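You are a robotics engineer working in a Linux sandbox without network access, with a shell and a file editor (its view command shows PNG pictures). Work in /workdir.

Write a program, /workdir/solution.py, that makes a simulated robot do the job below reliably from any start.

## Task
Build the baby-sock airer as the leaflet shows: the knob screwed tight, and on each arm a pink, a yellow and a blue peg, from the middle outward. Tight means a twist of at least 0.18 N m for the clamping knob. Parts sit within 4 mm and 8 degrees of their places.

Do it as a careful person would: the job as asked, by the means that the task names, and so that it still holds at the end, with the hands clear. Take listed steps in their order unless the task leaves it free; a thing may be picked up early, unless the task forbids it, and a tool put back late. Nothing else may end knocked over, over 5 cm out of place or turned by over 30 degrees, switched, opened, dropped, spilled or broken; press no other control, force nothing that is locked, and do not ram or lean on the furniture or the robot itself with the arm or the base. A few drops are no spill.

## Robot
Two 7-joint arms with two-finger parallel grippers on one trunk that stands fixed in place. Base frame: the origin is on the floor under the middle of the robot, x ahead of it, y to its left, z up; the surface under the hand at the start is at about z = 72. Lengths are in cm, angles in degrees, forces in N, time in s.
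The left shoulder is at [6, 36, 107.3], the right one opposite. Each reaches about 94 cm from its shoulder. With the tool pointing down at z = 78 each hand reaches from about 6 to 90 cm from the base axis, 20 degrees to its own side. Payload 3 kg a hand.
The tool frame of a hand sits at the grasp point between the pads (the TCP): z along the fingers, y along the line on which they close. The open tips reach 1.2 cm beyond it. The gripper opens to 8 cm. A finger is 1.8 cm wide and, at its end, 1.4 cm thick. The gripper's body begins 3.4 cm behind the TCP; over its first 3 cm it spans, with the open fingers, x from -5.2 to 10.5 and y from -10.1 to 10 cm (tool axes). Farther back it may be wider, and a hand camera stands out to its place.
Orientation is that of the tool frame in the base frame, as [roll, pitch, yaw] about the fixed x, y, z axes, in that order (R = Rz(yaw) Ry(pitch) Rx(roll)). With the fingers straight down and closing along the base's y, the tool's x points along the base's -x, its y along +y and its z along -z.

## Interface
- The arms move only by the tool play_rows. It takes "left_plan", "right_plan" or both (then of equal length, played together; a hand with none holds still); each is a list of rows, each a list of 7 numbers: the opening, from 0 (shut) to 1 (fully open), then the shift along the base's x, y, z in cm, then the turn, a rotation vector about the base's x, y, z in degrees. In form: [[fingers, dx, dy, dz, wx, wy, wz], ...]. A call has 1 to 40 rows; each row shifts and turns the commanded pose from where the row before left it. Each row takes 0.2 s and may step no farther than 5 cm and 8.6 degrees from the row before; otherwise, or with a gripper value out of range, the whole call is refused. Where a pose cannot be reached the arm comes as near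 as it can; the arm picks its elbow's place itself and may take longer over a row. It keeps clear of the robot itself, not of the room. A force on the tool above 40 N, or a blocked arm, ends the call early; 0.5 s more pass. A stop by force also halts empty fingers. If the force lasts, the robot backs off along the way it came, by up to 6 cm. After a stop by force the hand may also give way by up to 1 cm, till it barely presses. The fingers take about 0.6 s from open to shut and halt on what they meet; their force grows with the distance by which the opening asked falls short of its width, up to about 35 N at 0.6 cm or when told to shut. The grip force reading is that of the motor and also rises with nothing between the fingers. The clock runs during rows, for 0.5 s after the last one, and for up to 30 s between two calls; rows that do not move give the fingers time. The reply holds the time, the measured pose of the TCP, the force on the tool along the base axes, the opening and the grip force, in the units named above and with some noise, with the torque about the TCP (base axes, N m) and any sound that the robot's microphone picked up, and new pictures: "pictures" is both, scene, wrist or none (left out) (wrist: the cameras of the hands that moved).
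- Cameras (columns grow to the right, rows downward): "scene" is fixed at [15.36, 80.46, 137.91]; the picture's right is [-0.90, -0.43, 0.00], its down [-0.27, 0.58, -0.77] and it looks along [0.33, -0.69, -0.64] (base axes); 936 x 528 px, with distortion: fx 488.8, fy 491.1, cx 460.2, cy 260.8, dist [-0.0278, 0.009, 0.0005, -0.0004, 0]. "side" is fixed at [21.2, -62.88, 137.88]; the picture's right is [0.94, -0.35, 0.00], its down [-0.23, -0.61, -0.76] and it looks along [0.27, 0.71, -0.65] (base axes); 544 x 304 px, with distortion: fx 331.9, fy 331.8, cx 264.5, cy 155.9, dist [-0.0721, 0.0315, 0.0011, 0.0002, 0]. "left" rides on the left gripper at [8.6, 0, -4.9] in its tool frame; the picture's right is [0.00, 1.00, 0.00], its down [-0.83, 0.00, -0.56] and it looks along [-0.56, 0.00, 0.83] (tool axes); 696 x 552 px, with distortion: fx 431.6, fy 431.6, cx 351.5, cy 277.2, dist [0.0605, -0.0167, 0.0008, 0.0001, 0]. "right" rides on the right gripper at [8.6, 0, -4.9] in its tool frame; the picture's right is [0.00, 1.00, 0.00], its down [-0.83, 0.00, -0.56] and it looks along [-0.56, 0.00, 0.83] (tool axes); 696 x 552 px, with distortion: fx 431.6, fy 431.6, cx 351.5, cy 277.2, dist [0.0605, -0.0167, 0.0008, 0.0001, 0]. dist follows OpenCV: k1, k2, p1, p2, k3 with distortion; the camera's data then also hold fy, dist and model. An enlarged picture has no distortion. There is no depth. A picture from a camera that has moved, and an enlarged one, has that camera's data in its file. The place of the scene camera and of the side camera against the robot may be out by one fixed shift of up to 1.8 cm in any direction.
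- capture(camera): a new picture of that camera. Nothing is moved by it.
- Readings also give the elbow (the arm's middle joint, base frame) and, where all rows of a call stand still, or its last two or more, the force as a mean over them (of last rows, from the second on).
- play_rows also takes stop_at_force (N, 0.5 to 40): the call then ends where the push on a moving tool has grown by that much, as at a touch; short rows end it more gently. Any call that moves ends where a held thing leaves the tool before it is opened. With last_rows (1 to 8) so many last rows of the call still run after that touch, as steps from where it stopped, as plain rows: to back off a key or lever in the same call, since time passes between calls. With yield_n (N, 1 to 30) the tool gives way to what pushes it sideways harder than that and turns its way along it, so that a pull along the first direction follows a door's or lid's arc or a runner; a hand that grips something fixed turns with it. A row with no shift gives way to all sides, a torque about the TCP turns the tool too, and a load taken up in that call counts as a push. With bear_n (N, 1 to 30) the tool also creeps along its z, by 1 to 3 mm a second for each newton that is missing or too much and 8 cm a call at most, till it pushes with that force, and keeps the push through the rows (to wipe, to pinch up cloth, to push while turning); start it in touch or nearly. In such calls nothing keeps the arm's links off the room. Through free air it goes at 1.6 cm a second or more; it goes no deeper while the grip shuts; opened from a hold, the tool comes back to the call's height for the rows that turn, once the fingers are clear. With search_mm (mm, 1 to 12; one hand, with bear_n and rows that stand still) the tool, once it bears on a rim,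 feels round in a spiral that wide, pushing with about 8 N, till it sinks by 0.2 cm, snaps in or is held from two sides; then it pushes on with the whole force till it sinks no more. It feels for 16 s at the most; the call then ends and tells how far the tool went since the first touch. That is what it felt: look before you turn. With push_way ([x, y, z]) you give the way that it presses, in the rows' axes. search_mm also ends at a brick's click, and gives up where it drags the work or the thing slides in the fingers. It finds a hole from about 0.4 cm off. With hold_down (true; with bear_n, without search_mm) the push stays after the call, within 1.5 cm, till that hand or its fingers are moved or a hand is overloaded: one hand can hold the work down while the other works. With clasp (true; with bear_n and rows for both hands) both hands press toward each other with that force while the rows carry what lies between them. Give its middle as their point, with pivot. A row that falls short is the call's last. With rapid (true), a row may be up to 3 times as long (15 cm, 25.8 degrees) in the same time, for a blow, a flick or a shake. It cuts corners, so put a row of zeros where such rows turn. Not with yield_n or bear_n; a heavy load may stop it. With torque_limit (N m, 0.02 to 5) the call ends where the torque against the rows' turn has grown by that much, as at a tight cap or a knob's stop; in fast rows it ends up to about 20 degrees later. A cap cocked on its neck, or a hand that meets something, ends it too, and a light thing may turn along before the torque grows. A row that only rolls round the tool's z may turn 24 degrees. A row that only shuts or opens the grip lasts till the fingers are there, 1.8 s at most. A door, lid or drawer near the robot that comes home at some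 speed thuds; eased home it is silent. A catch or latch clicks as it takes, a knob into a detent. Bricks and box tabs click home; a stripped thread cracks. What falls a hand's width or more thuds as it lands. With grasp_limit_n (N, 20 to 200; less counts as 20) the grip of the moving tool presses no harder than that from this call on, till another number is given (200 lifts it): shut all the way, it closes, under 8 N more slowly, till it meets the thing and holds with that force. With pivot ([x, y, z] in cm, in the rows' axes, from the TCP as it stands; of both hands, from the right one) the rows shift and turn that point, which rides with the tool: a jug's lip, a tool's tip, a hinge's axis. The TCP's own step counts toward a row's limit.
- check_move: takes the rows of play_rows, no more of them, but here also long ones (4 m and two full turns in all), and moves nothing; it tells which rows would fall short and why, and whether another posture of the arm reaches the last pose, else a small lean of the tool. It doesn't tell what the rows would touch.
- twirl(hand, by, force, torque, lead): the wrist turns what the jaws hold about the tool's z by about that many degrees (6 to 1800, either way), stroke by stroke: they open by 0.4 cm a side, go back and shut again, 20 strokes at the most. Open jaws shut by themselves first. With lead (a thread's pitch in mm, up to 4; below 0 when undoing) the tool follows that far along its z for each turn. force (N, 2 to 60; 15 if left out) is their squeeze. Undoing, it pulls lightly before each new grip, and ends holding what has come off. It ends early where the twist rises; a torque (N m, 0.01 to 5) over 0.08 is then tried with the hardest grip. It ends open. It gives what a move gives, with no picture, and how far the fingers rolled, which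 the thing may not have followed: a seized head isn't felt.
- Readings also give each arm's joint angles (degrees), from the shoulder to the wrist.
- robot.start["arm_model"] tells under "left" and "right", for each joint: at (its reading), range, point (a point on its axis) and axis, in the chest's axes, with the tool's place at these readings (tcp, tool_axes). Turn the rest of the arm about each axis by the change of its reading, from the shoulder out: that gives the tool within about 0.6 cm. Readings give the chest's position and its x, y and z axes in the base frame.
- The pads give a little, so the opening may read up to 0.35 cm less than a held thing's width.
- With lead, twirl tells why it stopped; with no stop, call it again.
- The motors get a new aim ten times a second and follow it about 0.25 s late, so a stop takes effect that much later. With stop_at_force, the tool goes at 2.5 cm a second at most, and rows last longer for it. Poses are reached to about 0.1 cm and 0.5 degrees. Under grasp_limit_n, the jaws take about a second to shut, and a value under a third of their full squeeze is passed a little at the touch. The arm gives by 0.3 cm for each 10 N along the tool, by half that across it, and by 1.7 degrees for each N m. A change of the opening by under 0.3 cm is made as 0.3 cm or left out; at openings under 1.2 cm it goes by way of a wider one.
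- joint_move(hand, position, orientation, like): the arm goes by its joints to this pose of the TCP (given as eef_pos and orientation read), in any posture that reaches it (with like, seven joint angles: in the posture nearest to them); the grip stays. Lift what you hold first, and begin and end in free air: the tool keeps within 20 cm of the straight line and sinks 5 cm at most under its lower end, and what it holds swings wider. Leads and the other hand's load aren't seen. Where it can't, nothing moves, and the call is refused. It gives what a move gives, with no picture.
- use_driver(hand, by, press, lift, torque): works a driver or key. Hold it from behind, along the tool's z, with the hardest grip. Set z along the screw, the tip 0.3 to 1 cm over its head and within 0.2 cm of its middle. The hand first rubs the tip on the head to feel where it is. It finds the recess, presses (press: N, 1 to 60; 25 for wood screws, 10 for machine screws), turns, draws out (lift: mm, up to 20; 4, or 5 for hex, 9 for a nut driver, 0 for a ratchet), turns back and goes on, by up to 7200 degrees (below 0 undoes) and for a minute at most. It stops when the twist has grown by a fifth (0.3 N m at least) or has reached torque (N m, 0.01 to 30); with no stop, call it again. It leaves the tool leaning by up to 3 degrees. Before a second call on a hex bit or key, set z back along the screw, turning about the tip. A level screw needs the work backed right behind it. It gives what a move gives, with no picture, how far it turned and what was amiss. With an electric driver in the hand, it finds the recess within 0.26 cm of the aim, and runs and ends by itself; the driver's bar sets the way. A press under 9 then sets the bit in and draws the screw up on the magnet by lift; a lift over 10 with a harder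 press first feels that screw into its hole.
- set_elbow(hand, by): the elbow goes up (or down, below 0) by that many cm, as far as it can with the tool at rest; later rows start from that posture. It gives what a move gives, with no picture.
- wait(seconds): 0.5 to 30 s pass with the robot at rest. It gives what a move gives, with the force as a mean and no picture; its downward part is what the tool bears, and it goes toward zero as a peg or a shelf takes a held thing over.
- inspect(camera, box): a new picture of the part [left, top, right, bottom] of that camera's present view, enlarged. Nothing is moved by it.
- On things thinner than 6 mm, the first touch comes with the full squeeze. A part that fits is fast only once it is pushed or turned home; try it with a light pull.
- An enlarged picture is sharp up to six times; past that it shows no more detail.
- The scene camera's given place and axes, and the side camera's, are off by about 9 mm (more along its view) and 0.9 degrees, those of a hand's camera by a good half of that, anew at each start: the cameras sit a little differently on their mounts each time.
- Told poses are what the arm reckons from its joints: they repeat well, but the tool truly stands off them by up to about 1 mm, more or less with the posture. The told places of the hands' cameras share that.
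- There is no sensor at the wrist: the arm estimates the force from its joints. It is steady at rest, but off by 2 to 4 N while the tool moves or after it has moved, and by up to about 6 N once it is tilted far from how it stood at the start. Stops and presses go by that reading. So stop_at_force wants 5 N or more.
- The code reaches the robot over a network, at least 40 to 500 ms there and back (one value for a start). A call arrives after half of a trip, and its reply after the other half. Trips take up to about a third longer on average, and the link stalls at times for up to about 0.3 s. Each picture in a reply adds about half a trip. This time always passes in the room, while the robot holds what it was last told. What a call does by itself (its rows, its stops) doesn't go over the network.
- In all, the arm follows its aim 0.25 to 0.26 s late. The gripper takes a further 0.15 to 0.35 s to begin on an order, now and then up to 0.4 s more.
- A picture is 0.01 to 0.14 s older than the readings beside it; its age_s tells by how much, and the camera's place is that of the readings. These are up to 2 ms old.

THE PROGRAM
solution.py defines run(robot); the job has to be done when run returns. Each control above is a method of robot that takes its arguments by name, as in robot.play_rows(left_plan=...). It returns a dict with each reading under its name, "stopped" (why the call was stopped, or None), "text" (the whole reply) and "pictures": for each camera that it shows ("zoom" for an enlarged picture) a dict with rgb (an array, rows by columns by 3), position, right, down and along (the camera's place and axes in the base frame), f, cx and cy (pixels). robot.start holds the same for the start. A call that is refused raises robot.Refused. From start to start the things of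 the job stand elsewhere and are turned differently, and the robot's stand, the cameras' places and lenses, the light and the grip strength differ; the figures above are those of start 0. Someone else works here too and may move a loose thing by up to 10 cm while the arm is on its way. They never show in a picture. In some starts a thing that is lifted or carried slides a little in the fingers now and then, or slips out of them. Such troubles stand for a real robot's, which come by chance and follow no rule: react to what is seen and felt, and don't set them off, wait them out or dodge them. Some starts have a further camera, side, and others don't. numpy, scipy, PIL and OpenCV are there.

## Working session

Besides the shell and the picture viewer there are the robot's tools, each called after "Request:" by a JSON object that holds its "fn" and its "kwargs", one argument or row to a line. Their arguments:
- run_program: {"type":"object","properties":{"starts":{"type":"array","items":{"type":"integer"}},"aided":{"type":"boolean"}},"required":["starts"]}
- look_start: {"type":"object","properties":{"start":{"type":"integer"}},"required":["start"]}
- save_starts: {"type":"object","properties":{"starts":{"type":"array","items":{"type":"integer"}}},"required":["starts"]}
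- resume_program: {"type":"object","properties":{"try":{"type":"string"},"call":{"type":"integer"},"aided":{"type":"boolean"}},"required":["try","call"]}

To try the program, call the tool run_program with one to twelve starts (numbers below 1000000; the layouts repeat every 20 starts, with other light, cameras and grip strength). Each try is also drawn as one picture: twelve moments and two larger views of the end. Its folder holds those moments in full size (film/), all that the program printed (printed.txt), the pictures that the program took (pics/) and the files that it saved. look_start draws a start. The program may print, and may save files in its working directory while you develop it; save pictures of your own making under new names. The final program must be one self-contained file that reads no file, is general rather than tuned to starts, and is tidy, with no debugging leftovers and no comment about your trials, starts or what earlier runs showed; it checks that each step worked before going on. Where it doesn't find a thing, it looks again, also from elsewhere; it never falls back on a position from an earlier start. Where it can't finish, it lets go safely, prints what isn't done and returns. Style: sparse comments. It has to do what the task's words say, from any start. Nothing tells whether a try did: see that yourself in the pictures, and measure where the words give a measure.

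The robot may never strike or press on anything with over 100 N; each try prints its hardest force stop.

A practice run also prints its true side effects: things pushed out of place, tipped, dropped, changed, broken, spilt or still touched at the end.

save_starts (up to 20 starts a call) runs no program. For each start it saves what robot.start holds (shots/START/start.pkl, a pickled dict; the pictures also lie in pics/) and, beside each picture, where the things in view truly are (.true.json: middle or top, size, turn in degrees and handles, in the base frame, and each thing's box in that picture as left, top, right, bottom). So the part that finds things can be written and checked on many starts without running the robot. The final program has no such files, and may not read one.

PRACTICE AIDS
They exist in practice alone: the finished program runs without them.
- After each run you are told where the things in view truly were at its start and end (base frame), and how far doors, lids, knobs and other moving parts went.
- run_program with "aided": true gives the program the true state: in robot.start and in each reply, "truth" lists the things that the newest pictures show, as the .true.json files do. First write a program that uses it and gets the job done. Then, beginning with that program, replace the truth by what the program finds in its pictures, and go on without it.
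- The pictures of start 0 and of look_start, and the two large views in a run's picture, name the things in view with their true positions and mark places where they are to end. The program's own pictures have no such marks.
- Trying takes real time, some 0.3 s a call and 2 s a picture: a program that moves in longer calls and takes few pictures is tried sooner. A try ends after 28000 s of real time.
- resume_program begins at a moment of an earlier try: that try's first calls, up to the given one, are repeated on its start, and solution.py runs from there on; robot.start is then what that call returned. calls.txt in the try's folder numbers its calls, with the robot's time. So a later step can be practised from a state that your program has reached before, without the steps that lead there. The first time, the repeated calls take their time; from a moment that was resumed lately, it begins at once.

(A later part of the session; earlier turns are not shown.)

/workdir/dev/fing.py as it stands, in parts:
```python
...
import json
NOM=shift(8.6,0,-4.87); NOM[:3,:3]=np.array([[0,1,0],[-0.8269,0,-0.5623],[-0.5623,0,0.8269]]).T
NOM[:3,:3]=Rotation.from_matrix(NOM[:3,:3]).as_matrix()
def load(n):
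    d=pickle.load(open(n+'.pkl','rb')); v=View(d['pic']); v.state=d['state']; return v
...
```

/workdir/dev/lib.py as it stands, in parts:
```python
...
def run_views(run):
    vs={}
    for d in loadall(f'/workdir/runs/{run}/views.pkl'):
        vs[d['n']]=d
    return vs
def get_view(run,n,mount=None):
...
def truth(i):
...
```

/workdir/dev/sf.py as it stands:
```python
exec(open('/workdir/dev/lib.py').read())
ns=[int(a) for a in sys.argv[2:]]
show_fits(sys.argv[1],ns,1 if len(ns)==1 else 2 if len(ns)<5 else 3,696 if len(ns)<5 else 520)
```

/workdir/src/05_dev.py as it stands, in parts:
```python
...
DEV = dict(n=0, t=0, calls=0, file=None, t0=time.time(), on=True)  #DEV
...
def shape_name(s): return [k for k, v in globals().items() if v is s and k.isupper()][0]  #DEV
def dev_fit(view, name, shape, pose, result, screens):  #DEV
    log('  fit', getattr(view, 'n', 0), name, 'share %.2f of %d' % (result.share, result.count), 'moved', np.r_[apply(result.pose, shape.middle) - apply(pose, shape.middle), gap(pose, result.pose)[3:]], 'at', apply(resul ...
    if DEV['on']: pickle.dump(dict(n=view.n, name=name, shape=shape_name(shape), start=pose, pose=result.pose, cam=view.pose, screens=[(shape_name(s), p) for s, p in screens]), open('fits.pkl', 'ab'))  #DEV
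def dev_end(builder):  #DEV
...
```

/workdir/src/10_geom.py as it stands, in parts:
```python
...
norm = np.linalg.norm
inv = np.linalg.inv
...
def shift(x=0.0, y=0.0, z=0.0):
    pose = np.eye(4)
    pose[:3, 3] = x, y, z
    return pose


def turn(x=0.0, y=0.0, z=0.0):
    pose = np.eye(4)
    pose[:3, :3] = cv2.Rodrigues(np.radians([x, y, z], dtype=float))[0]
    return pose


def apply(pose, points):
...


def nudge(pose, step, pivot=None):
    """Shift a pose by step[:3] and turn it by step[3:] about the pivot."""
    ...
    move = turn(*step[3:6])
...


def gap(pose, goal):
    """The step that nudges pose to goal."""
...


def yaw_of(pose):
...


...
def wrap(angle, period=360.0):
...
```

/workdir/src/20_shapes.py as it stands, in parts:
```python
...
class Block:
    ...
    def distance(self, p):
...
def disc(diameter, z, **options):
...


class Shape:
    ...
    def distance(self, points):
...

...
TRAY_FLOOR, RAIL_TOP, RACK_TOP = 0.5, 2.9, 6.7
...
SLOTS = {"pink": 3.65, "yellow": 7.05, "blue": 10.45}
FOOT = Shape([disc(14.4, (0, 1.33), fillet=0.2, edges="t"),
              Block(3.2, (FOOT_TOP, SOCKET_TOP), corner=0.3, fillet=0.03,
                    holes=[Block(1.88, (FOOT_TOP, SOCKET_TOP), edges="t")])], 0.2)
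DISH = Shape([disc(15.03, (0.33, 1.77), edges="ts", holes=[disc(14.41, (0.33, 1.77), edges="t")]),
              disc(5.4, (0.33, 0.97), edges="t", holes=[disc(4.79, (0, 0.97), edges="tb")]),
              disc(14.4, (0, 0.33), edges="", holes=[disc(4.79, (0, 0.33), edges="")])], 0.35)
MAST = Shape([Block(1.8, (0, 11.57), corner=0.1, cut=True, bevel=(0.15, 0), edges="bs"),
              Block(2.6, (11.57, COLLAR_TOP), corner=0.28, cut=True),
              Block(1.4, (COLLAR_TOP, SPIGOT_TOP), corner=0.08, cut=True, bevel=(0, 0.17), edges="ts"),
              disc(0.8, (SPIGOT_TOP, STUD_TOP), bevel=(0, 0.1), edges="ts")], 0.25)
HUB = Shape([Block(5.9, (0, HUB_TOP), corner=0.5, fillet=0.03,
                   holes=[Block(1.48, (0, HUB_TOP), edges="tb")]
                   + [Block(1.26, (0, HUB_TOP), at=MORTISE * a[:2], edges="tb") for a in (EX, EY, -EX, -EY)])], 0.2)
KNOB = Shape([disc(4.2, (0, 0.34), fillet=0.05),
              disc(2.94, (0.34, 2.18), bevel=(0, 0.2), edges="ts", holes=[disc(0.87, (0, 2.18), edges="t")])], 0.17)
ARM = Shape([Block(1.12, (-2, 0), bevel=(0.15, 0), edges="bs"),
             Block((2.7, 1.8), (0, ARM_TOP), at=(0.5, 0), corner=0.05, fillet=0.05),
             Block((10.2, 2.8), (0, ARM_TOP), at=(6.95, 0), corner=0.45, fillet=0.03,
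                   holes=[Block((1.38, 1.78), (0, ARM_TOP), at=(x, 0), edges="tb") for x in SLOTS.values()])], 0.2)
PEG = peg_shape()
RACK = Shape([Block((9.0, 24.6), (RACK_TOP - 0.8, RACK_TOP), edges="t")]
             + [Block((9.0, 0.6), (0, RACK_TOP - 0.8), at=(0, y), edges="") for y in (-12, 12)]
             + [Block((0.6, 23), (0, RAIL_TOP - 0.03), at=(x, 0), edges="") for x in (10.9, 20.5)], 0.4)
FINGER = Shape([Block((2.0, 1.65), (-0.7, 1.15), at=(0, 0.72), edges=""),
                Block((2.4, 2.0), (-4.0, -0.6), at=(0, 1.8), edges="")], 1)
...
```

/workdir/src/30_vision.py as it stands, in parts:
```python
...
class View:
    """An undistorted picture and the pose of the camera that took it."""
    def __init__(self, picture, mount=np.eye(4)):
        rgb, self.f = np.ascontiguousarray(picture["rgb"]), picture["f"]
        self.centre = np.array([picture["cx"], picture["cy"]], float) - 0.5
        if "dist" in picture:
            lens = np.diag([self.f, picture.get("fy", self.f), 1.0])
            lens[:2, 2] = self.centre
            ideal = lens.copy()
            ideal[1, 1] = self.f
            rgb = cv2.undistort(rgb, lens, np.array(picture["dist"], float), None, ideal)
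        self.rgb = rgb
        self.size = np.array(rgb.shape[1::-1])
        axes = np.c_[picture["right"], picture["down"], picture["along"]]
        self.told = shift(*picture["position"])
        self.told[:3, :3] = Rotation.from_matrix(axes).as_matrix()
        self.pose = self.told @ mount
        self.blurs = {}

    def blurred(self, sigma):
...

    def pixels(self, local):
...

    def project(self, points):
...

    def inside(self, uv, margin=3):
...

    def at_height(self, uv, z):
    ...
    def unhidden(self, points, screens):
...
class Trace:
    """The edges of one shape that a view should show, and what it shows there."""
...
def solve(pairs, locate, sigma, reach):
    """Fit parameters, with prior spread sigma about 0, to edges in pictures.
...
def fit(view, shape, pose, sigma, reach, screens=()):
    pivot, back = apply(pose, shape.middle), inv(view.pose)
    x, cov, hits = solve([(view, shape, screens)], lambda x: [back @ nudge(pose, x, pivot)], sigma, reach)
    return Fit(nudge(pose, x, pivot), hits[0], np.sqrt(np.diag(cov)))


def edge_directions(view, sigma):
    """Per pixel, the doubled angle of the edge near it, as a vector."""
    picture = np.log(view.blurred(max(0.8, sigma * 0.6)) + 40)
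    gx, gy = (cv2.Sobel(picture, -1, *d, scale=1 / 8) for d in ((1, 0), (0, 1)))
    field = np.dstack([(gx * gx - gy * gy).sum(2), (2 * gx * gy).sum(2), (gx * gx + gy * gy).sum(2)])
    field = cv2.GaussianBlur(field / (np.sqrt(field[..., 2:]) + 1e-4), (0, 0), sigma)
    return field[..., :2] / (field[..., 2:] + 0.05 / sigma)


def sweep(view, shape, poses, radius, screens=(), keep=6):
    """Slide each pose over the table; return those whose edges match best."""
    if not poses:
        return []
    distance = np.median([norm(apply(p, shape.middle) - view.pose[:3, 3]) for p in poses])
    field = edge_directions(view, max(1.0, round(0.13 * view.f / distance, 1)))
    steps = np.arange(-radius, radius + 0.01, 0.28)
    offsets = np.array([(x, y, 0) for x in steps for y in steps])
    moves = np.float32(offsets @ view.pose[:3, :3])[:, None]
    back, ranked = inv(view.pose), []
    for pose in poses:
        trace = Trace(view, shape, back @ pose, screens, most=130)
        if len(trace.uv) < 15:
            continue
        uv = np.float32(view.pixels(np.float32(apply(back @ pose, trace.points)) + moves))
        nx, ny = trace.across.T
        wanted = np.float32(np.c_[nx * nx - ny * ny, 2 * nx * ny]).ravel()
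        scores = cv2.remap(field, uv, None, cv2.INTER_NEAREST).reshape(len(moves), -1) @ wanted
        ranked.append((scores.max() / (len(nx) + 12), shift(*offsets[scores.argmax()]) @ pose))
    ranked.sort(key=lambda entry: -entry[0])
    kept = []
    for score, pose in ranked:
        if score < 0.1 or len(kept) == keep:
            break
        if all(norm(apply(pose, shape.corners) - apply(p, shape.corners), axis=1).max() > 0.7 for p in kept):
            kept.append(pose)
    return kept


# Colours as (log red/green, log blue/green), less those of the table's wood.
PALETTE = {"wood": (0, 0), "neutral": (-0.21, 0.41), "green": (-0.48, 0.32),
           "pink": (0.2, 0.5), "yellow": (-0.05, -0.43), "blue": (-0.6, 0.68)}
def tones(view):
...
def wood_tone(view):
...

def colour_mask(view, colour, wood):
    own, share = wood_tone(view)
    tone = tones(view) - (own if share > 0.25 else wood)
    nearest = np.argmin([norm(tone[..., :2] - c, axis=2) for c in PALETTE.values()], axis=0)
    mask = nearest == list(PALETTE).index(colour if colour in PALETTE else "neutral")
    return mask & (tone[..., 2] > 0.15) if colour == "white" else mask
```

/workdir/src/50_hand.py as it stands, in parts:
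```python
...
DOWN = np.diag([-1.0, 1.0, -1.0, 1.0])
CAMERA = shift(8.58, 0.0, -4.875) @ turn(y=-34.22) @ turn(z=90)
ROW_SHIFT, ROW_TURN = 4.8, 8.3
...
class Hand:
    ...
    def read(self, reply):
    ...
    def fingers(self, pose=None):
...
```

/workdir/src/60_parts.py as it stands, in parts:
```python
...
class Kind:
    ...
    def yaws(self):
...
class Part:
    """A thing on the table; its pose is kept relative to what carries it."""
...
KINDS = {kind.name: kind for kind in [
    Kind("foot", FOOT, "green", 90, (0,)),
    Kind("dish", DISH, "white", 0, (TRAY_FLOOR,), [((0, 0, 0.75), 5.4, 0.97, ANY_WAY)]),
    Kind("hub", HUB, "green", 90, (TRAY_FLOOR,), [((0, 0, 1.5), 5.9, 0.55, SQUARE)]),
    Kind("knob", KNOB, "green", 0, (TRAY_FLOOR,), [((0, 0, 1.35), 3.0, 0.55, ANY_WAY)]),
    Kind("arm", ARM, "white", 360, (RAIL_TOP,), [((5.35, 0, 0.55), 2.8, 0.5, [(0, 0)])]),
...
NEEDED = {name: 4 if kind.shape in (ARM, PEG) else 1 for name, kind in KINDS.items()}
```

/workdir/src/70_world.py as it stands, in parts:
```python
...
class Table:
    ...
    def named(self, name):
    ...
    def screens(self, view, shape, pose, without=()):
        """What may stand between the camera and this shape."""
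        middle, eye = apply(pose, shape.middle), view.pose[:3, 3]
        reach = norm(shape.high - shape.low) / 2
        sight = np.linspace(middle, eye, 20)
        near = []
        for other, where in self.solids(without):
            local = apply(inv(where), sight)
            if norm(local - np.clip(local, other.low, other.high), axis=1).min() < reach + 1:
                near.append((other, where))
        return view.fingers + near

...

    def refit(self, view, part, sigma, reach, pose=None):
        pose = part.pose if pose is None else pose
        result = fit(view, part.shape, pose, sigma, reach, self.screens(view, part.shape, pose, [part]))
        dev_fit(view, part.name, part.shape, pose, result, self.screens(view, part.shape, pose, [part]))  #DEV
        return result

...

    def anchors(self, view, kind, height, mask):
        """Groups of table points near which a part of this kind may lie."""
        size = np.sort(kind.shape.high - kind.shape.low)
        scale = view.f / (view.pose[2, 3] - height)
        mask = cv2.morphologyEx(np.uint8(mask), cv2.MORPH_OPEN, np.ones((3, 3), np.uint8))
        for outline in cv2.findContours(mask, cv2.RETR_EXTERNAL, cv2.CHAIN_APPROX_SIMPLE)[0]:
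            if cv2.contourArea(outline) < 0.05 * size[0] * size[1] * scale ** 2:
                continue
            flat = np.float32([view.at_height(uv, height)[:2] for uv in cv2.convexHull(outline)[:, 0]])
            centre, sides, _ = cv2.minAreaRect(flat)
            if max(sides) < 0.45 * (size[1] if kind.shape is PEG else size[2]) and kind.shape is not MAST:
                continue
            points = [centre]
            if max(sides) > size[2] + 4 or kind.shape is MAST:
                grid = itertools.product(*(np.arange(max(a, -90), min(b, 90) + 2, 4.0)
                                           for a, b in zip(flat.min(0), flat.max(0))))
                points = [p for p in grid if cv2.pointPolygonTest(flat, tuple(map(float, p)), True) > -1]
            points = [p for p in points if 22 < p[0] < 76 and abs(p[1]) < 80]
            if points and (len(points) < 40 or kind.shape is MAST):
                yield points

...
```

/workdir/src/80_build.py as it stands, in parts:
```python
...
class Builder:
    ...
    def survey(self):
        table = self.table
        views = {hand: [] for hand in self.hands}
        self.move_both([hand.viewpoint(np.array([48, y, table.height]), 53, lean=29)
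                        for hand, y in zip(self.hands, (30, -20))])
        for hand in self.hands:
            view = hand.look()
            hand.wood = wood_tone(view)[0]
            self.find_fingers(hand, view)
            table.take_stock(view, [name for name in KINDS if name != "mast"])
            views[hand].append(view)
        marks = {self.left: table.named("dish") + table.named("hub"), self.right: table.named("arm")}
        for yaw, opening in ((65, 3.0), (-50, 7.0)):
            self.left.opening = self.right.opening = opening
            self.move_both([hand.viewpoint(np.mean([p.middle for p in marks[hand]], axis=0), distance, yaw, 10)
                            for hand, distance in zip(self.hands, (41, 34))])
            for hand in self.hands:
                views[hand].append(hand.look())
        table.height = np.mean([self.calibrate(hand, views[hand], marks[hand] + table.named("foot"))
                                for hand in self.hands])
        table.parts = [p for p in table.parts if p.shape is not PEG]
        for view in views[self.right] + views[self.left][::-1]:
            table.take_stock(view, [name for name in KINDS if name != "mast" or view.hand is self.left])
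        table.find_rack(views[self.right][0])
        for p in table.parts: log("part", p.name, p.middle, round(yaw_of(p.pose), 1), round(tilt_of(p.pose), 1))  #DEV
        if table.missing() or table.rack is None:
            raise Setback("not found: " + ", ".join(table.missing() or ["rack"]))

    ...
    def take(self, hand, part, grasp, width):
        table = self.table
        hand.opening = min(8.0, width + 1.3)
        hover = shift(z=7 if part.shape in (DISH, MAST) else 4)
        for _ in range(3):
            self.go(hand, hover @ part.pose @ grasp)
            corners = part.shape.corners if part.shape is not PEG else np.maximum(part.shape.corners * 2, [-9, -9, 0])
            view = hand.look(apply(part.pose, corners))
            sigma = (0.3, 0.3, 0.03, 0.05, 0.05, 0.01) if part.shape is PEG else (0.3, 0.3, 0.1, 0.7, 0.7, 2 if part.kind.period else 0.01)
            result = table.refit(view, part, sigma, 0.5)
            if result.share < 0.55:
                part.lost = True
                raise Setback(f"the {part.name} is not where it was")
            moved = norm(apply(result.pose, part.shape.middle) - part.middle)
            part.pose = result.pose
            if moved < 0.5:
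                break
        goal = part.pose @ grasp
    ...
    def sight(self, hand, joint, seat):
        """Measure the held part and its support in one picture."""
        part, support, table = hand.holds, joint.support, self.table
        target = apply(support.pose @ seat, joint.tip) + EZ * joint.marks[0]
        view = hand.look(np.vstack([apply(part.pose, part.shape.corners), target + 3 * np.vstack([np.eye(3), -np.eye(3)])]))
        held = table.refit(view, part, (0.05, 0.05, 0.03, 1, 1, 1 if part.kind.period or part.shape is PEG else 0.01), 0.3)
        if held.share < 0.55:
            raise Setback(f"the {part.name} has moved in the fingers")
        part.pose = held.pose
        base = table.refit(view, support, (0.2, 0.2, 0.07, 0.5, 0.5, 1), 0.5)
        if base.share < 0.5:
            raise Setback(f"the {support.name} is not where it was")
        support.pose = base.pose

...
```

```bash
cd /workdir && python3 - <<'E'
import re
def sub(f,a,b):
    s=open(f).read(); assert s.count(a)==1,(f,a,s.count(a)); open(f,'w').write(s.replace(a,b))
def between(f,a,b,new):
    s=open(f).read(); i=s.index(a); j=s.index(b,i) if b else len(s); open(f,'w').write(s[:i]+new+s[j:])
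open('dev/ed.py','w').write('''
def sub(f,a,b):
    f='/workdir/src/'+f; s=open(f).read(); assert s.count(a)==1,(f,a,s.count(a)); open(f,'w').write(s.replace(a,b))
def between(f,a,b,new):
    f='/workdir/src/'+f; s=open(f).read(); i=s.index(a); j=s.index(b,i) if b else len(s); open(f,'w').write(s[:i]+new+s[j:])
''')
exec(open('dev/ed.py').read())
sub('20_shapes.py','''FINGER = Shape([''','''RACK_SLOTS = list(itertools.product((-2.8, 2.8), range(-10, 11, 4)))
FULL_RACK = Shape(RACK.blocks[:1] + [disc(2.2, (RACK_TOP, RACK_TOP + 1.3), at=slot, fillet=0.05, edges="t")
                                     for slot in RACK_SLOTS], 0.4)
FINGER = Shape([''')
sub('30_vision.py','self.blurs = {}','self.blurs, self.fields, self.labels = {}, {}, None')
between('30_vision.py','def edge_directions','# Colours as','''def edge_directions(view, sigma):
    """Per pixel, the doubled angle of the edge near it, as a vector."""
    if sigma not in view.fields:
        picture = np.log(view.blurred(max(0.8, sigma * 0.6)) + 40)
        gx, gy = (cv2.Sobel(picture, -1, *d, scale=1 / 8) for d in ((1, 0), (0, 1)))
        field = np.dstack([(gx * gx - gy * gy).sum(2), (2 * gx * gy).sum(2), (gx * gx + gy * gy).sum(2)])
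        field = cv2.GaussianBlur(field / (np.sqrt(field[..., 2:]) + 1e-4), (0, 0), sigma)
        view.fields[sigma] = field[..., :2] / (field[..., 2:] + 0.05 / sigma)
    return view.fields[sigma]


def match(view, shape, pose, offsets, screens):
    """How well the shape's edges match the picture at each offset from the pose."""
    local = inv(view.pose) @ pose
    trace = Trace(view, shape, local, screens, most=130)
    if len(trace.uv) < 12:
        return np.zeros(len(offsets))
    field = edge_directions(view, 1.3 ** max(0, round(np.log(0.13 * trace.scale) / np.log(1.3))))
    moves = np.float32(offsets @ view.pose[:3, :3])[:, None]
    uv = np.float32(view.pixels(np.float32(apply(local, trace.points)) + moves))
    nx, ny = trace.across.T
    wanted = np.float32(np.c_[nx * nx - ny * ny, 2 * nx * ny]).ravel()
    return cv2.remap(field, uv, None, cv2.INTER_NEAREST).reshape(len(moves), -1) @ wanted / (len(nx) + 12)


def sweep(views, shape, poses, radius, screens=(), keep=3):
    """Slide each pose over the table; return those whose edges match best."""
    steps = np.arange(-round(radius / 0.25), round(radius / 0.25) + 1) * 0.25
    offsets = np.array([(x, y, 0) for x in steps for y in steps])
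    ranked = []
    for pose in poses:
        scores = np.mean([match(v, shape, pose, offsets, [*v.fingers, *screens]) for v in views], axis=0)
        ranked.append((scores.max(), shift(*offsets[scores.argmax()]) @ pose))
    ranked.sort(key=lambda entry: -entry[0])
    kept = []
    for score, pose in ranked:
        if score < 0.1 or len(kept) == keep:
            break
        if all(norm(apply(pose, shape.corners) - apply(p, shape.corners), axis=1).max() > 0.7 for p in kept):
            kept.append(pose)
    return kept


''')
between('30_vision.py','def colour_mask',None,'''def colour_mask(view, colour):
    if view.labels is None:
        own, share = wood_tone(view)
        tone = tones(view) - (own if share > 0.25 else view.hand.wood)
        view.labels = np.argmin([norm(tone[..., :2] - c, axis=2) for c in PALETTE.values()], axis=0)
        view.bright = tone[..., 2] > 0.15
    mask = view.labels == list(PALETTE).index(colour if colour in PALETTE else "neutral")
    return mask & view.bright if colour == "white" else mask


def colour_share(view, colour, points):
    uv = view.project(points)
    uv = uv[view.inside(uv)].round().astype(int)
    return colour_mask(view, colour)[uv[:, 1], uv[:, 0]].mean() if len(uv) else 0.0

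''')
sub('30_vision.py','''    x, cov, hits = solve([(view, shape, screens)], lambda x: [back @ nudge(pose, x, pivot)], sigma, reach)''','''    pairs = [(view, shape, [*view.fingers, *screens])]
    x, cov, hits = solve(pairs, lambda x: [back @ nudge(pose, x, pivot)], sigma, reach)''')
sub('70_world.py','return view.fingers + near','return near')
sub('05_dev.py','for s, p in screens]','for s, p in [*view.fingers, *screens]]')
between('70_world.py','    def refit','    def anchors','''    def refit(self, view, part, sigma, reach, radius=0.0):
        """Fit the part where it should be, and also where a sweep that wide puts it."""
        screens = self.screens(view, part.shape, part.pose, [part])
        guesses = [part.pose]
        if radius:
            guesses += [pose for pose in sweep([view], part.shape, [part.pose], radius, screens)
                        if norm(gap(pose, part.pose)[:3]) > 0.1]
        result = max((fit(view, part.shape, pose, sigma, reach, screens) for pose in guesses),
                     key=lambda result: result.share)
        dev_fit(view, part.name, part.shape, part.pose, result, screens)  #DEV
        return result

    def has_colour(self, view, kind, pose, screens):
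        if kind.colour not in PALETTE:
            return True
        inner = np.array(list(itertools.product(*np.linspace(kind.shape.low, kind.shape.high, 15).T)))
        inner = apply(pose, inner[kind.shape.distance(inner) < -0.2])
        return colour_share(view, kind.colour, inner[view.unhidden(inner, [*view.fingers, *screens])]) > 0.6

''')
between('70_world.py','    def anchors',None,'''    def anchors(self, view, kind, height):
        """Groups of table points near which a part of this kind may lie."""
        size = np.sort(kind.shape.high - kind.shape.low)
        scale = view.f / (view.pose[2, 3] - height)
        mask = cv2.morphologyEx(np.uint8(colour_mask(view, kind.colour)), cv2.MORPH_OPEN, np.ones((3, 3), np.uint8))
        for outline in cv2.findContours(mask, cv2.RETR_EXTERNAL, cv2.CHAIN_APPROX_SIMPLE)[0]:
            if cv2.contourArea(outline) < 0.05 * size[0] * size[1] * scale ** 2:
                continue
            flat = np.float32([view.at_height(uv, height)[:2] for uv in cv2.convexHull(outline)[:, 0]])
            centre, sides, _ = cv2.minAreaRect(flat)
            if max(sides) < 0.45 * size[2]:
                continue
            points = [centre]
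            if max(sides) > size[2] + 4:
                grid = itertools.product(*(np.arange(max(a, -90), min(b, 90) + 2, 4.0)
                                           for a, b in zip(flat.min(0), flat.max(0))))
                points = [p for p in grid if cv2.pointPolygonTest(flat, tuple(map(float, p)), True) > -1]
            points = [p for p in points if 22 < p[0] < 76 and abs(p[1]) < 80]
            if 0 < len(points) < 40:
                yield points

    def detect(self, view, kind):
        """Upright parts of this kind in the view that are not yet known."""
        shape, found = kind.shape, []
        for level in kind.heights:
            z = self.height + level
            for points in self.anchors(view, kind, z + shape.middle[2]):
                points = [p for p in points if not self.taken(kind, np.r_[p, z + shape.middle[2]])]
                poses = [shift(*p, z) @ turn(z=yaw) @ shift(*-shape.middle[:2])
                         for p in points for yaw in kind.yaws()]
                for pose in sweep([view], shape, poses, 2.3):
                    screens = self.screens(view, shape, pose)
                    result = fit(view, shape, pose, (0.5, 0.5, 0.2, 0.7, 0.7, 5 if kind.period else 0.01), 0.5, screens)
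                    if result.share > 0.6 and result.count > ENOUGH[shape] * len(shape.points):
                        if self.has_colour(view, kind, result.pose, screens):
                            found.append(result)
                            dev_fit(view, "detect " + kind.name, shape, pose, result, screens)  #DEV
        return sorted(found, key=lambda result: -result.share)

    def taken(self, kind, middle):
        return any(norm(part.middle - middle) < (part.shape.high - part.shape.low)[:2].min() / 2 + 0.4
                   for part in self.parts if not part.lost)

    def add(self, name, pose):
        part = Part(KINDS[name], pose)
        if name in self.missing() and not self.taken(part.kind, part.middle):
            self.parts.append(part)

    def take_stock(self, view):
        for name in ("foot", "dish", "hub", "knob", "arm"):
            if name in self.missing():
                for result in self.detect(view, KINDS[name]):
                    self.add(name, result.pose)

    def missing(self):
        return [name for name, count in NEEDED.items() if len(self.named(name)) < count]

    def find_mast(self, views, around):
        """The mast mirrors the room, so it is told by its edges in several views at once."""
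        grid = [np.r_[around[:2] + step, self.height + TRAY_FLOOR]
                for step in itertools.product(np.arange(-24, 25, 4.0), repeat=2) if norm(step) < 25]
        grid = [p for p in grid if not any(colour_share(v, "wood", [p]) for v in views) and not self.taken(None, p)]
        spots = sweep(views, MAST, [shift(*p) @ turn(z=yaw) for p in grid for yaw in (0, 30, 60)], 2.0)
        best, share = None, 0.5
        for spot in spots:
            for pose in sweep(views, MAST, [spot @ turn(z=yaw) for yaw in range(-42, 45, 6)], 0.5, keep=1):
                fits = [fit(view, MAST, pose, (0.1, 0.1, 0.1, 0.5, 0.5, 3), 0.3) for view in views]
                for view, result in zip(views, fits): dev_fit(view, "detect mast", MAST, pose, result, [])  #DEV
                mean = np.average([f.share for f in fits], weights=[f.count + 1 for f in fits])
                if mean > share:
                    best, share = max(fits, key=lambda f: f.share * f.count).pose, mean
        if best is not None:
            self.add("mast", best)

    def find_rack(self, views):
        """Fit the rack round the coloured heads, and read which peg hangs in each slot."""
        view, top = views[0], self.height + RACK_TOP
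        mask = np.uint8(np.any([colour_mask(view, colour) for colour in ("pink", "blue")], axis=0))
        _, _, sizes, spots = cv2.connectedComponentsWithStats(cv2.erode(mask, np.ones((5, 5), np.uint8)))
        spots = np.array([view.at_height(uv, top + 1) for uv in spots[1:]]).reshape(-1, 3)
        near = norm(spots[:, None] - spots, axis=2) < 16
        if not len(spots):
            return
        spots = spots[near[near.sum(1).argmax()]]
        middle = (spots.min(0) + spots.max(0)) / 2
        poses = [shift(*middle[:2], self.height) @ turn(z=yaw) for yaw in np.arange(-90, 90, 1.5)]
        fits = [fit(view, FULL_RACK, pose, (0.5, 0.5, 0.1, 0.2, 0.2, 3), 0.3)
                for pose in sweep(views, FULL_RACK, sweep([view], FULL_RACK, poses, 6), 4.5)]
        for f in fits: dev_fit(view, "rack", FULL_RACK, f.pose, f, [])  #DEV
        best = max(fits, key=lambda f: f.share, default=None)
        if best and best.share > 0.6:
            self.rack = shift(*best.pose[:2, 3], self.height) @ turn(z=yaw_of(best.pose))
            head = np.array(list(itertools.product((-0.4, 0, 0.4), (-0.4, 0, 0.4), (1.3,))))
            for slot in RACK_SLOTS:
                pose = self.rack @ shift(*slot, RACK_TOP) @ turn(z=90)
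                votes = {c: np.mean([colour_share(v, c, apply(pose, head)) for v in views]) for c in SLOTS}
                colour = max(votes, key=votes.get)
                log("  detect slot", slot, votes)  #DEV
                if votes[colour] > 0.2:
                    self.add(f"{colour} peg", pose)


ENOUGH = {FOOT: 0.4, DISH: 0.4, HUB: 0.25, KNOB: 0.35, ARM: 0.2, PEG: 0.07, MAST: 0.15}

''')
sub('80_build.py','table.take_stock(view, [name for name in KINDS if name != "mast"])','table.take_stock(view)')
between('80_build.py','        table.parts = [p for p in table.parts if p.shape is not PEG]','        for p in table.parts: log','''        for view in views[self.right] + views[self.left][::-1]:
            table.take_stock(view)
        table.find_mast(views[self.left], np.mean([p.middle for p in marks[self.left]], axis=0))
        table.find_rack(views[self.right])
''')
sub('80_build.py','result = table.refit(view, part, sigma, 0.5)','result = table.refit(view, part, sigma, 0.3, 1.3)')
sub('80_build.py','(0.2, 0.2, 0.07, 0.5, 0.5, 1), 0.5)','(0.2, 0.2, 0.07, 0.5, 0.5, 1), 0.3, 0.8)')
sub('50_hand.py','shift(8.58,','shift(8.6,')
E
cat > dev/replay.py <<'E'
exec(open('/workdir/dev/lib.py').read())
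verbose='-v' in sys.argv
for r in [a for a in sys.argv[1:] if a!='-v']:
    st=int(r.split('start')[1])
    class R: start=pickle.load(open(f'/workdir/shots/{st%20}/start.pkl','rb'))
    b=Builder(R); cnt={'left':0,'right':0}; t0=time.time()
    def look(self,points=None):
        if r.startswith('005'):
            d=pickle.load(open(f'runs/{r}/s{cnt[self.name]}{self.name[0]}.pkl','rb')); self.read(d['state']); view=View(d['pic'],self.mount)
        else:
            n=[n for n,d in run_views(r).items() if d['hand']==self.name][cnt[self.name]]; view=get_view(r,n,self.mount); self.width=view.width
        cnt[self.name]+=1; self.pose=view.told@inv(CAMERA)
        view.hand, view.width, view.fingers = self, self.width, self.fingers(); return view
    Hand.look=look; b.move_both=lambda g:0
    log=lambda *a: print(*a) if verbose or 'mast' in str(a[:3]) or 'rack' in str(a[:3]) else 0
    try: b.survey()
    except Setback as e: print(e)
    out=[]
    for s,p in truth(st):
        c=[q for q in b.table.parts if q.shape is s]
        if not c: out.append(shape_name(s)+' none'); continue
        q=min(c,key=lambda q:norm(q.middle-apply(p,s.middle))); e=norm(q.middle-apply(p,s.middle))
        dy=wrap(yaw_of(q.pose)-yaw_of(p),q.kind.period or 180) if s is not DISH else 0
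        if e>0.35 or abs(dy)>1.5: out.append(f'{shape_name(s)} {e:.2f} {dy:.1f}')
    print('==',r,round(time.time()-t0,1),'s',round(b.table.height,2),out)
E
python3 dev/replay.py 005_start4 006_start0 006_start2 006_start18 006_start39 | cut -c1-170
```

```text
  fit 0 detect mast share 0.82 of 293 moved [-0.032 -0.007  0.005  0.198  0.595 -1.118] at [48.935 23.007 80.835]
  fit 0 detect mast share 0.76 of 365 moved [ 0.119 -0.037  0.018 -0.068  0.045 -1.489] at [49.086 22.977 80.848]
  fit 0 detect mast share 0.79 of 383 moved [ 0.081  0.005  0.043  0.216  0.123 -0.138] at [49.048 23.019 80.873]
  fit 0 detect mast share 0.36 of 321 moved [ 0.037 -0.018  0.004 -0.24  -0.256  0.284] at [43.253 27.246 80.834]
  fit 0 detect mast share 0.44 of 370 moved [-0.082  0.052  0.03   0.11  -0.361  0.616] at [43.135 27.315 80.86 ]
  fit 0 detect mast share 0.42 of 369 moved [-0.07  -0.048  0.04   0.134  0.286 -0.716] at [43.147 27.216 80.87 ]
  fit 0 detect mast share 0.29 of 312 moved [-0.017  0.089  0.013  0.177 -0.093  0.596] at [43.2   39.102 80.843]
  fit 0 detect mast share 0.49 of 281 moved [-0.017 -0.003 -0.008 -0.039  0.606 -0.907] at [43.2   39.011 80.822]
  fit 0 detect mast share 0.20 of 171 moved [-0.097 -0.006  0.005  0.083  0.358  4.002] at [43.12  39.007 80.835]
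  fit 0 rack share 0.71 of 358 moved [0. 0. 0. 0. 0. 0.] at [ 47.795 -31.884  78.984]
  fit 0 rack share 0.50 of 358 moved [0. 0. 0. 0. 0. 0.] at [ 47.593 -31.81   78.906]
part mast [49.048 23.019 80.873] -0.1 0.2
not found: yellow peg
== 005_start4 11.5 s 71.98 ['ARM 5.91 -0.6']
  fit 2 detect mast share 0.73 of 363 moved [ 0.054  0.024  0.076 -0.281 -0.522  2.996] at [32.933 31.606 80.902]
  fit 5 detect mast share 0.69 of 167 moved [ 0.019 -0.014  0.002 -0.739 -0.64   0.637] at [32.899 31.568 80.828]
  fit 8 detect mast share 0.73 of 322 moved [-0.043  0.049  0.044 -0.013 -0.19   1.69 ] at [32.837 31.631 80.87 ]
  fit 2 detect mast share 0.61 of 360 moved [-0.015 -0.08   0.005 -0.729 -0.293 -0.277] at [34.615 29.003 80.832]
  fit 5 detect mast share 0.37 of 159 moved [ 0.029 -0.038 -0.002 -0.048 -0.147 -1.941] at [34.659 29.044 80.824]
  fit 8 detect mast share 0.31 of 356 moved [ 0.081  0.025 -0.029 -0.136  0.272  5.632] at [34.711 29.107 80.797]
  fit 2 detect mast share 0.38 of 377 moved [ 0.102  0.106  0.089  0.14  -0.446 -1.883] at [37.981 44.688 80.915]
  fit 5 detect mast share 0.35 of 360 moved [-0.014  0.062  0.     0.032  0.605  2.318] at [37.866 44.644 80.826]
  fit 8 detect mast share 0.23 of 326 moved [ 0.035  0.037 -0.017 -0.003  0.233 -3.033] at [37.915 44.619 80.81 ]
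  fit 3 rack share 0.71 of 358 moved [0. 0. 0. 0. 0. 0.] at [ 35.469 -19.567  79.058]
  fit 3 rack share 0.71 of 358 moved [0. 0. 0. 0. 0. 0.] at [ 35.47  -19.563  79.045]
  fit 3 rack share 0.39 of 358 moved [0. 0. 0. 0. 0. 0.] at [ 35.359 -19.423  78.842]
part mast [32.933 31.606 80.902] 3.0 0.6
== 006_start0 15.2 s 71.98 []
  fit 2 detect mast share 0.69 of 375 moved [-0.144  0.023  0.065  0.093 -0.202 -0.215] at [33.211 22.883 80.959]
  fit 5 detect mast share 0.97 of 138 moved [-0.045 -0.159  0.036 -0.027  0.143 -0.72 ] at [33.31 22.7  80.93]
  fit 8 detect mast share 0.77 of 379 moved [-0.048 -0.158  0.085 -0.344 -0.229  0.092] at [33.307 22.702 80.979]
  fit 2 detect mast share 0.69 of 375 moved [-0.144  0.023  0.065  0.093 -0.202 -0.215] at [33.211 22.883 80.959]
  fit 5 detect mast share 0.97 of 138 moved [-0.045 -0.159  0.036 -0.027  0.143 -0.72 ] at [33.31 22.7  80.93]
  fit 8 detect mast share 0.77 of 379 moved [-0.048 -0.158  0.085 -0.344 -0.229  0.092] at [33.307 22.702 80.979]
  fit 2 detect mast share 0.29 of 377 moved [ 0.002  0.058  0.041  0.176 -0.924 -4.543] at [33.357 22.167 80.935]
  fit 5 detect mast share 0.59 of 154 moved [ 0.024 -0.003  0.016  0.172  0.032 -2.685] at [33.379 22.107 80.911]
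  fit 8 detect mast share 0.73 of 326 moved [ 0.003  0.169 -0.032  0.238 -0.225 -5.776] at [33.358 22.279 80.863]
  fit 3 rack share 0.76 of 358 moved [0. 0. 0. 0. 0. 0.] at [ 34.801 -31.451  79.052]
  fit 3 rack share 0.76 of 358 moved [0. 0. 0. 0. 0. 0.] at [ 34.797 -31.45   79.032]
part mast [33.307 22.702 80.979] 6.1 0.4
== 006_start2 10.1 s 72.04 ['DISH 0.63 0.0', 'MAST 0.57 0.1', 'HUB 0.56 -0.4', 'ARM 5.94 0.0']
  fit 2 detect mast share 0.87 of 374 moved [ 0.092  0.041  0.038 -0.169  0.129 -3.141] at [42.725 43.453 80.82 ]
  fit 5 detect mast share 0.72 of 174 moved [ 0.102 -0.022  0.057 -0.249 -0.    -1.997] at [42.735 43.39  80.839]
  fit 8 detect mast share 0.69 of 380 moved [ 0.061 -0.015  0.079 -0.17  -0.145 -0.789] at [42.694 43.396 80.861]
  fit 2 detect mast share 0.36 of 363 moved [-0.011 -0.147 -0.062  0.733 -0.873 -2.3  ] at [44.621 43.515 80.72 ]
  fit 5 detect mast share 0.46 of 154 moved [0.106 0.013 0.027 0.008 0.097 0.425] at [44.738 43.675 80.809]
  fit 8 detect mast share 0.42 of 391 moved [ 0.202  0.009  0.008  0.22  -0.008  4.103] at [44.834 43.671 80.79 ]
  fit 2 detect mast share 0.29 of 348 moved [ 0.167 -0.035 -0.061  0.181 -0.196  0.312] at [38.3   58.626 80.721]
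  fit 5 detect mast share 0.16 of 382 moved [ 0.091  0.019 -0.024 -0.086  0.334  1.298] at [38.224 58.68  80.758]
  fit 8 detect mast share 0.25 of 340 moved [ 0.06   0.019 -0.013 -0.175  0.114 -3.611] at [38.192 58.68  80.769]
  fit 3 rack share 0.91 of 358 moved [0. 0. 0. 0. 0. 0.] at [ 44.962 -10.012  78.796]
  fit 3 rack share 0.55 of 358 moved [0. 0. 0. 0. 0. 0.] at [ 45.018 -10.111  78.846]
  fit 3 rack share 0.81 of 358 moved [0. 0. 0. 0. 0. 0.] at [ 44.997 -10.028  78.694]
part mast [42.725 43.453 80.82 ] -3.1 0.2
== 006_start18 12.5 s 71.93 ['ARM 0.58 179.6']
  fit 2 detect mast share 0.74 of 379 moved [-0.046  0.116  0.055 -0.216  0.066 -0.47 ] at [32.882 22.694 80.896]
  fit 5 detect mast share 0.88 of 168 moved [-0.002  0.121  0.057 -0.08  -0.207 -0.246] at [32.925 22.699 80.898]
  fit 8 detect mast share 0.77 of 379 moved [ 0.025  0.038  0.026 -0.56  -0.517  0.711] at [32.952 22.616 80.867]
  fit 2 detect mast share 0.23 of 381 moved [-0.081  0.018  0.016  0.485 -0.02  -1.46 ] at [33.096 20.096 80.857]
  fit 5 detect mast share 0.61 of 173 moved [ 0.032 -0.051  0.001 -0.228 -0.544 -0.198] at [33.21  20.028 80.842]
  fit 8 detect mast share 0.48 of 359 moved [-0.126  0.017  0.089  0.533 -0.105 -2.08 ] at [33.051 20.095 80.93 ]
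  fit 2 detect mast share 0.23 of 381 moved [-0.081  0.018  0.016  0.485 -0.02  -1.46 ] at [33.096 20.096 80.857]
  fit 5 detect mast share 0.61 of 173 moved [ 0.032 -0.051  0.001 -0.228 -0.544 -0.198] at [33.21  20.028 80.842]
  fit 8 detect mast share 0.48 of 359 moved [-0.126  0.017  0.089  0.533 -0.105 -2.08 ] at [33.051 20.095 80.93 ]
  fit 3 rack share 0.68 of 358 moved [0. 0. 0. 0. 0. 0.] at [ 34.466 -32.142  79.083]
  fit 3 rack share 0.68 of 358 moved [0. 0. 0. 0. 0. 0.] at [ 34.463 -32.145  79.057]
  fit 3 rack share 0.51 of 358 moved [0. 0. 0. 0. 0. 0.] at [ 34.533 -32.051  78.886]
part mast [32.952 22.616 80.867] 0.7 0.8
== 006_start39 11.9 s 71.99 []
```

```bash
cd /workdir && python3 dev/replay.py -v 005_start4 006_start2 006_start18 | grep -E 'arm|==|slot|calib' | cut -c1-170 | sed 's/np.float64//g' | head -70; python3 dev/sf.py 006_start2 3 6 9 
```

```text
calibrate left [ 0.091  0.047 -0.128  0.088 -0.099  0.198] [0.] [1. 1.]
calibrate right [ 0.385  0.103 -0.095  0.005  0.016  0.005] [0.] [1. 1.]
  fit 0 detect arm share 0.72 of 408 moved [ 0.005 -0.02   0.12  -1.198  0.224  0.593] at [ 62.214 -34.757  74.51 ]
  fit 0 detect arm share 0.63 of 407 moved [-0.194  0.255 -0.018 -2.718 -0.452 -3.973] at [ 62.265 -34.983  74.372]
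  fit 0 detect arm share 0.78 of 332 moved [-0.186  0.213  0.098 -0.702 -0.131  0.382] at [ 62.271 -40.762  74.488]
  fit 0 detect arm share 0.65 of 278 moved [ 0.215  0.227  0.12  -1.148 -0.465  0.728] at [ 65.173 -40.749  74.51 ]
  fit 0 detect arm share 0.93 of 396 moved [-0.075 -0.145 -0.172 -4.32  -0.708  0.429] at [ 62.283 -28.893  74.218]
  fit 0 detect arm share 0.75 of 387 moved [ 0.265 -0.106 -0.058 -4.039 -0.135  0.552] at [ 65.123 -28.854  74.332]
  fit 0 detect arm share 0.92 of 396 moved [-0.074  0.105 -0.176 -4.287 -0.947 -5.766] at [ 62.284 -28.894  74.214]
  fit 0 detect arm share 0.90 of 355 moved [-0.209  0.052  0.16  -0.1    0.091  0.394] at [ 62.099 -22.73   74.55 ]
  fit 0 detect arm share 0.68 of 341 moved [ 0.139  0.072  0.236 -0.232  0.585  0.677] at [ 64.948 -22.71   74.626]
  fit 0 detect arm share 0.90 of 355 moved [-0.209  0.302  0.16  -0.105  0.084 -5.806] at [ 62.099 -22.73   74.55 ]
calibrate left [ 0.15   0.089 -0.155  0.372 -0.344  0.301] [-0.081] [1.    1.    1.    1.    1.    1.    0.871 1.    0.926 0.817 0.828 0.901 0.889 0.855 0.7  ]
calibrate right [ 0.368  0.114 -0.101  0.075  0.097 -0.029] [0.041] [1.    1.    0.976 1.    1.    0.988 0.872 0.901 0.736 0.718 0.837 0.919 0.78  0.767 0.748 0.884 0.907
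  detect slot (-2.8, -10) {'pink': (0.3703703703703704), 'yellow': (0.0), 'blue': (0.0)}
  detect slot (-2.8, -6) {'pink': (0.0), 'yellow': (0.1111111111111111), 'blue': (0.0)}
  detect slot (-2.8, -2) {'pink': (0.0), 'yellow': (0.0), 'blue': (0.7777777777777778)}
  detect slot (-2.8, 2) {'pink': (1.0), 'yellow': (0.0), 'blue': (0.0)}
  detect slot (-2.8, 6) {'pink': (0.0), 'yellow': (0.8148148148148149), 'blue': (0.0)}
  detect slot (-2.8, 10) {'pink': (0.0), 'yellow': (0.0), 'blue': (1.0)}
  detect slot (2.8, -10) {'pink': (0.3333333333333333), 'yellow': (0.0), 'blue': (0.0)}
  detect slot (2.8, -6) {'pink': (0.0), 'yellow': (0.2962962962962963), 'blue': (0.0)}
  detect slot (2.8, -2) {'pink': (0.0), 'yellow': (0.0), 'blue': (0.8518518518518517)}
  detect slot (2.8, 2) {'pink': (1.0), 'yellow': (0.0), 'blue': (0.0)}
  detect slot (2.8, 6) {'pink': (0.0), 'yellow': (0.9629629629629629), 'blue': (0.0)}
  detect slot (2.8, 10) {'pink': (0.0), 'yellow': (0.0), 'blue': (1.0)}
part arm [ 62.164 -28.689  74.443] 0.4 0.2
part arm [ 62.107 -22.675  74.449] 0.5 0.0
part arm [ 62.269 -40.688  74.448] 0.5 0.1
part arm [ 65.052 -28.672  74.442] -179.6 0.2
== 005_start4 11.6 s 71.98 ['ARM 5.91 -0.6']
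calibrate left [ 0.578 -0.132 -1.092 -0.15  -0.143 -0.29 ] [0.] [0.988 1.   ]
  fit 2 detect arm share 0.61 of 187 moved [ 0.096  0.032  0.027 -0.1   -0.191 -1.505] at [22.028 -0.344 74.417]
calibrate right [ 0.248 -0.024  1.115  0.018  0.219  0.478] [0.] [0.931 0.902]
  fit 3 detect arm share 0.98 of 384 moved [-0.031  0.118  0.273 -0.857 -0.245 -1.729] at [ 49.505 -22.994  74.663]
  fit 3 detect arm share 0.98 of 384 moved [-0.03   0.118  0.271 -0.87  -0.193  4.471] at [ 49.505 -22.994  74.661]
  fit 3 detect arm share 0.70 of 383 moved [-0.034  0.141  0.374 -0.982  0.118 -2.199] at [ 49.001 -22.972  74.764]
  fit 3 detect arm share 0.96 of 382 moved [-0.023 -0.078  0.116 -5.249 -0.516 -1.67 ] at [ 49.296 -29.122  74.506]
  fit 3 detect arm share 0.96 of 382 moved [-0.023 -0.078  0.115 -5.259 -0.216  4.525] at [ 49.296 -29.122  74.505]
  fit 3 detect arm share 0.64 of 382 moved [-0.022 -0.086 -0.154 -3.776  0.034 -2.057] at [ 48.797 -29.13   74.236]
  fit 3 detect arm share 0.75 of 396 moved [-0.003  0.215  0.209 -3.429 -0.6   -1.693] at [ 49.069 -35.027  74.599]
  fit 3 detect arm share 0.77 of 396 moved [-0.003  0.203  0.199 -3.816 -0.386  4.515] at [ 49.069 -35.04   74.589]
  fit 3 detect arm share 0.79 of 400 moved [-0.02   0.22   0.193 -1.663 -0.778 -1.448] at [ 48.851 -40.953  74.583]
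  fit 3 detect arm share 0.67 of 406 moved [-0.032 -0.011  0.227 -1.134 -0.995  1.773] at [ 48.84  -41.184  74.617]
calibrate left [ 0.532 -0.235 -1.042 -0.744  0.059 -0.319] [0.021] [0.988 1.    1.    1.    1.    1.    0.789 0.853 0.907 0.852 0.901 0.    0.796 0.896 0.604]
calibrate right [ 0.216 -0.005  1.102  0.172  0.366  0.423] [0.068] [0.931 0.902 0.948 1.    0.948 0.929 0.882 0.984 0.958 0.8   0.909 0.    0.945 0.914 0.93  0.516 0.   
  detect slot (-2.8, -10) {'pink': (0.2222222222222222), 'yellow': (0.0), 'blue': (0.0)}
  detect slot (-2.8, -6) {'pink': (0.0), 'yellow': (0.3703703703703704), 'blue': (0.0)}
  detect slot (-2.8, -2) {'pink': (0.0), 'yellow': (0.0), 'blue': (1.0)}
  detect slot (-2.8, 2) {'pink': (0.7777777777777777), 'yellow': (0.0), 'blue': (0.0)}
  detect slot (-2.8, 6) {'pink': (0.0), 'yellow': (0.6666666666666666), 'blue': (0.0)}
  detect slot (-2.8, 10) {'pink': (0.0), 'yellow': (0.0), 'blue': (0.6666666666666666)}
  detect slot (2.8, -10) {'pink': (0.5555555555555555), 'yellow': (0.0), 'blue': (0.0)}
  detect slot (2.8, -6) {'pink': (0.0), 'yellow': (0.3703703703703704), 'blue': (0.0)}
  detect slot (2.8, -2) {'pink': (0.0), 'yellow': (0.0), 'blue': (1.0)}
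  detect slot (2.8, 2) {'pink': (0.7777777777777777), 'yellow': (0.0), 'blue': (0.0)}
  detect slot (2.8, 6) {'pink': (0.0), 'yellow': (1.0), 'blue': (0.0)}
  detect slot (2.8, 10) {'pink': (0.0), 'yellow': (0.0), 'blue': (0.6666666666666666)}
part arm [22.152 -0.324 74.458] 88.8 0.0
part arm [ 49.386 -22.953  74.466] -2.0 0.1
part arm [ 49.172 -28.967  74.5  ] -2.0 0.1
part arm [ 48.754 -40.924  74.47 ] -2.0 0.2
== 006_start2 9.8 s 72.04 ['DISH 0.63 0.0', 'MAST 0.57 0.1', 'HUB 0.56 -0.4', 'ARM 5.94 0.0']
calibrate left [0.023 0.083 0.619 0.013 0.081 0.204] [0.] [0.971 0.957]
  fit 2 detect arm share 0.60 of 406 moved [ 0.045 -0.029  0.025 -0.666 -0.222  3.614] at [58.695 -6.409 74.415]
  fit 2 detect arm share 0.93 of 411 moved [ 0.296  0.069  0.113 -0.479 -0.568  3.852] at [59.196 -6.31  74.503]
  fit 2 detect arm share 0.93 of 411 moved [ 0.296  0.069  0.112 -0.443 -0.61  -2.335] at [59.197 -6.31  74.502]
  fit 2 detect arm share 0.65 of 406 moved [ 0.082  0.09   0.161 -0.545 -0.746 -2.354] at [58.32  -0.305 74.551]
  fit 2 detect arm share 0.65 of 406 moved [-0.171  0.09   0.161 -0.585 -0.606  3.772] at [58.316 -0.305 74.551]
calibrate right [-0.103  0.065 -0.493  0.002  0.185  0.266] [0.] [1.    0.951]Traceback (most recent call last):
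  File "/workdir/dev/sf.py", line 3, in <module>
    show_fits(sys.argv[1],ns,1 if len(ns)==1 else 2 if len(ns)<5 else 3,696 if len(ns)<5 else 520)
    ~~~~~~~~~^^^^^^^^^^^^^^^^^^^^^^^^^^^^^^^^^^^^^^^^^^^^^^^^^^^^^^^^^^^^^^^^^^^^^^^^^^^^^^^^^^^^^
  File "<string>", line 45, in show_fits
KeyError: 'RACK_LID'
```

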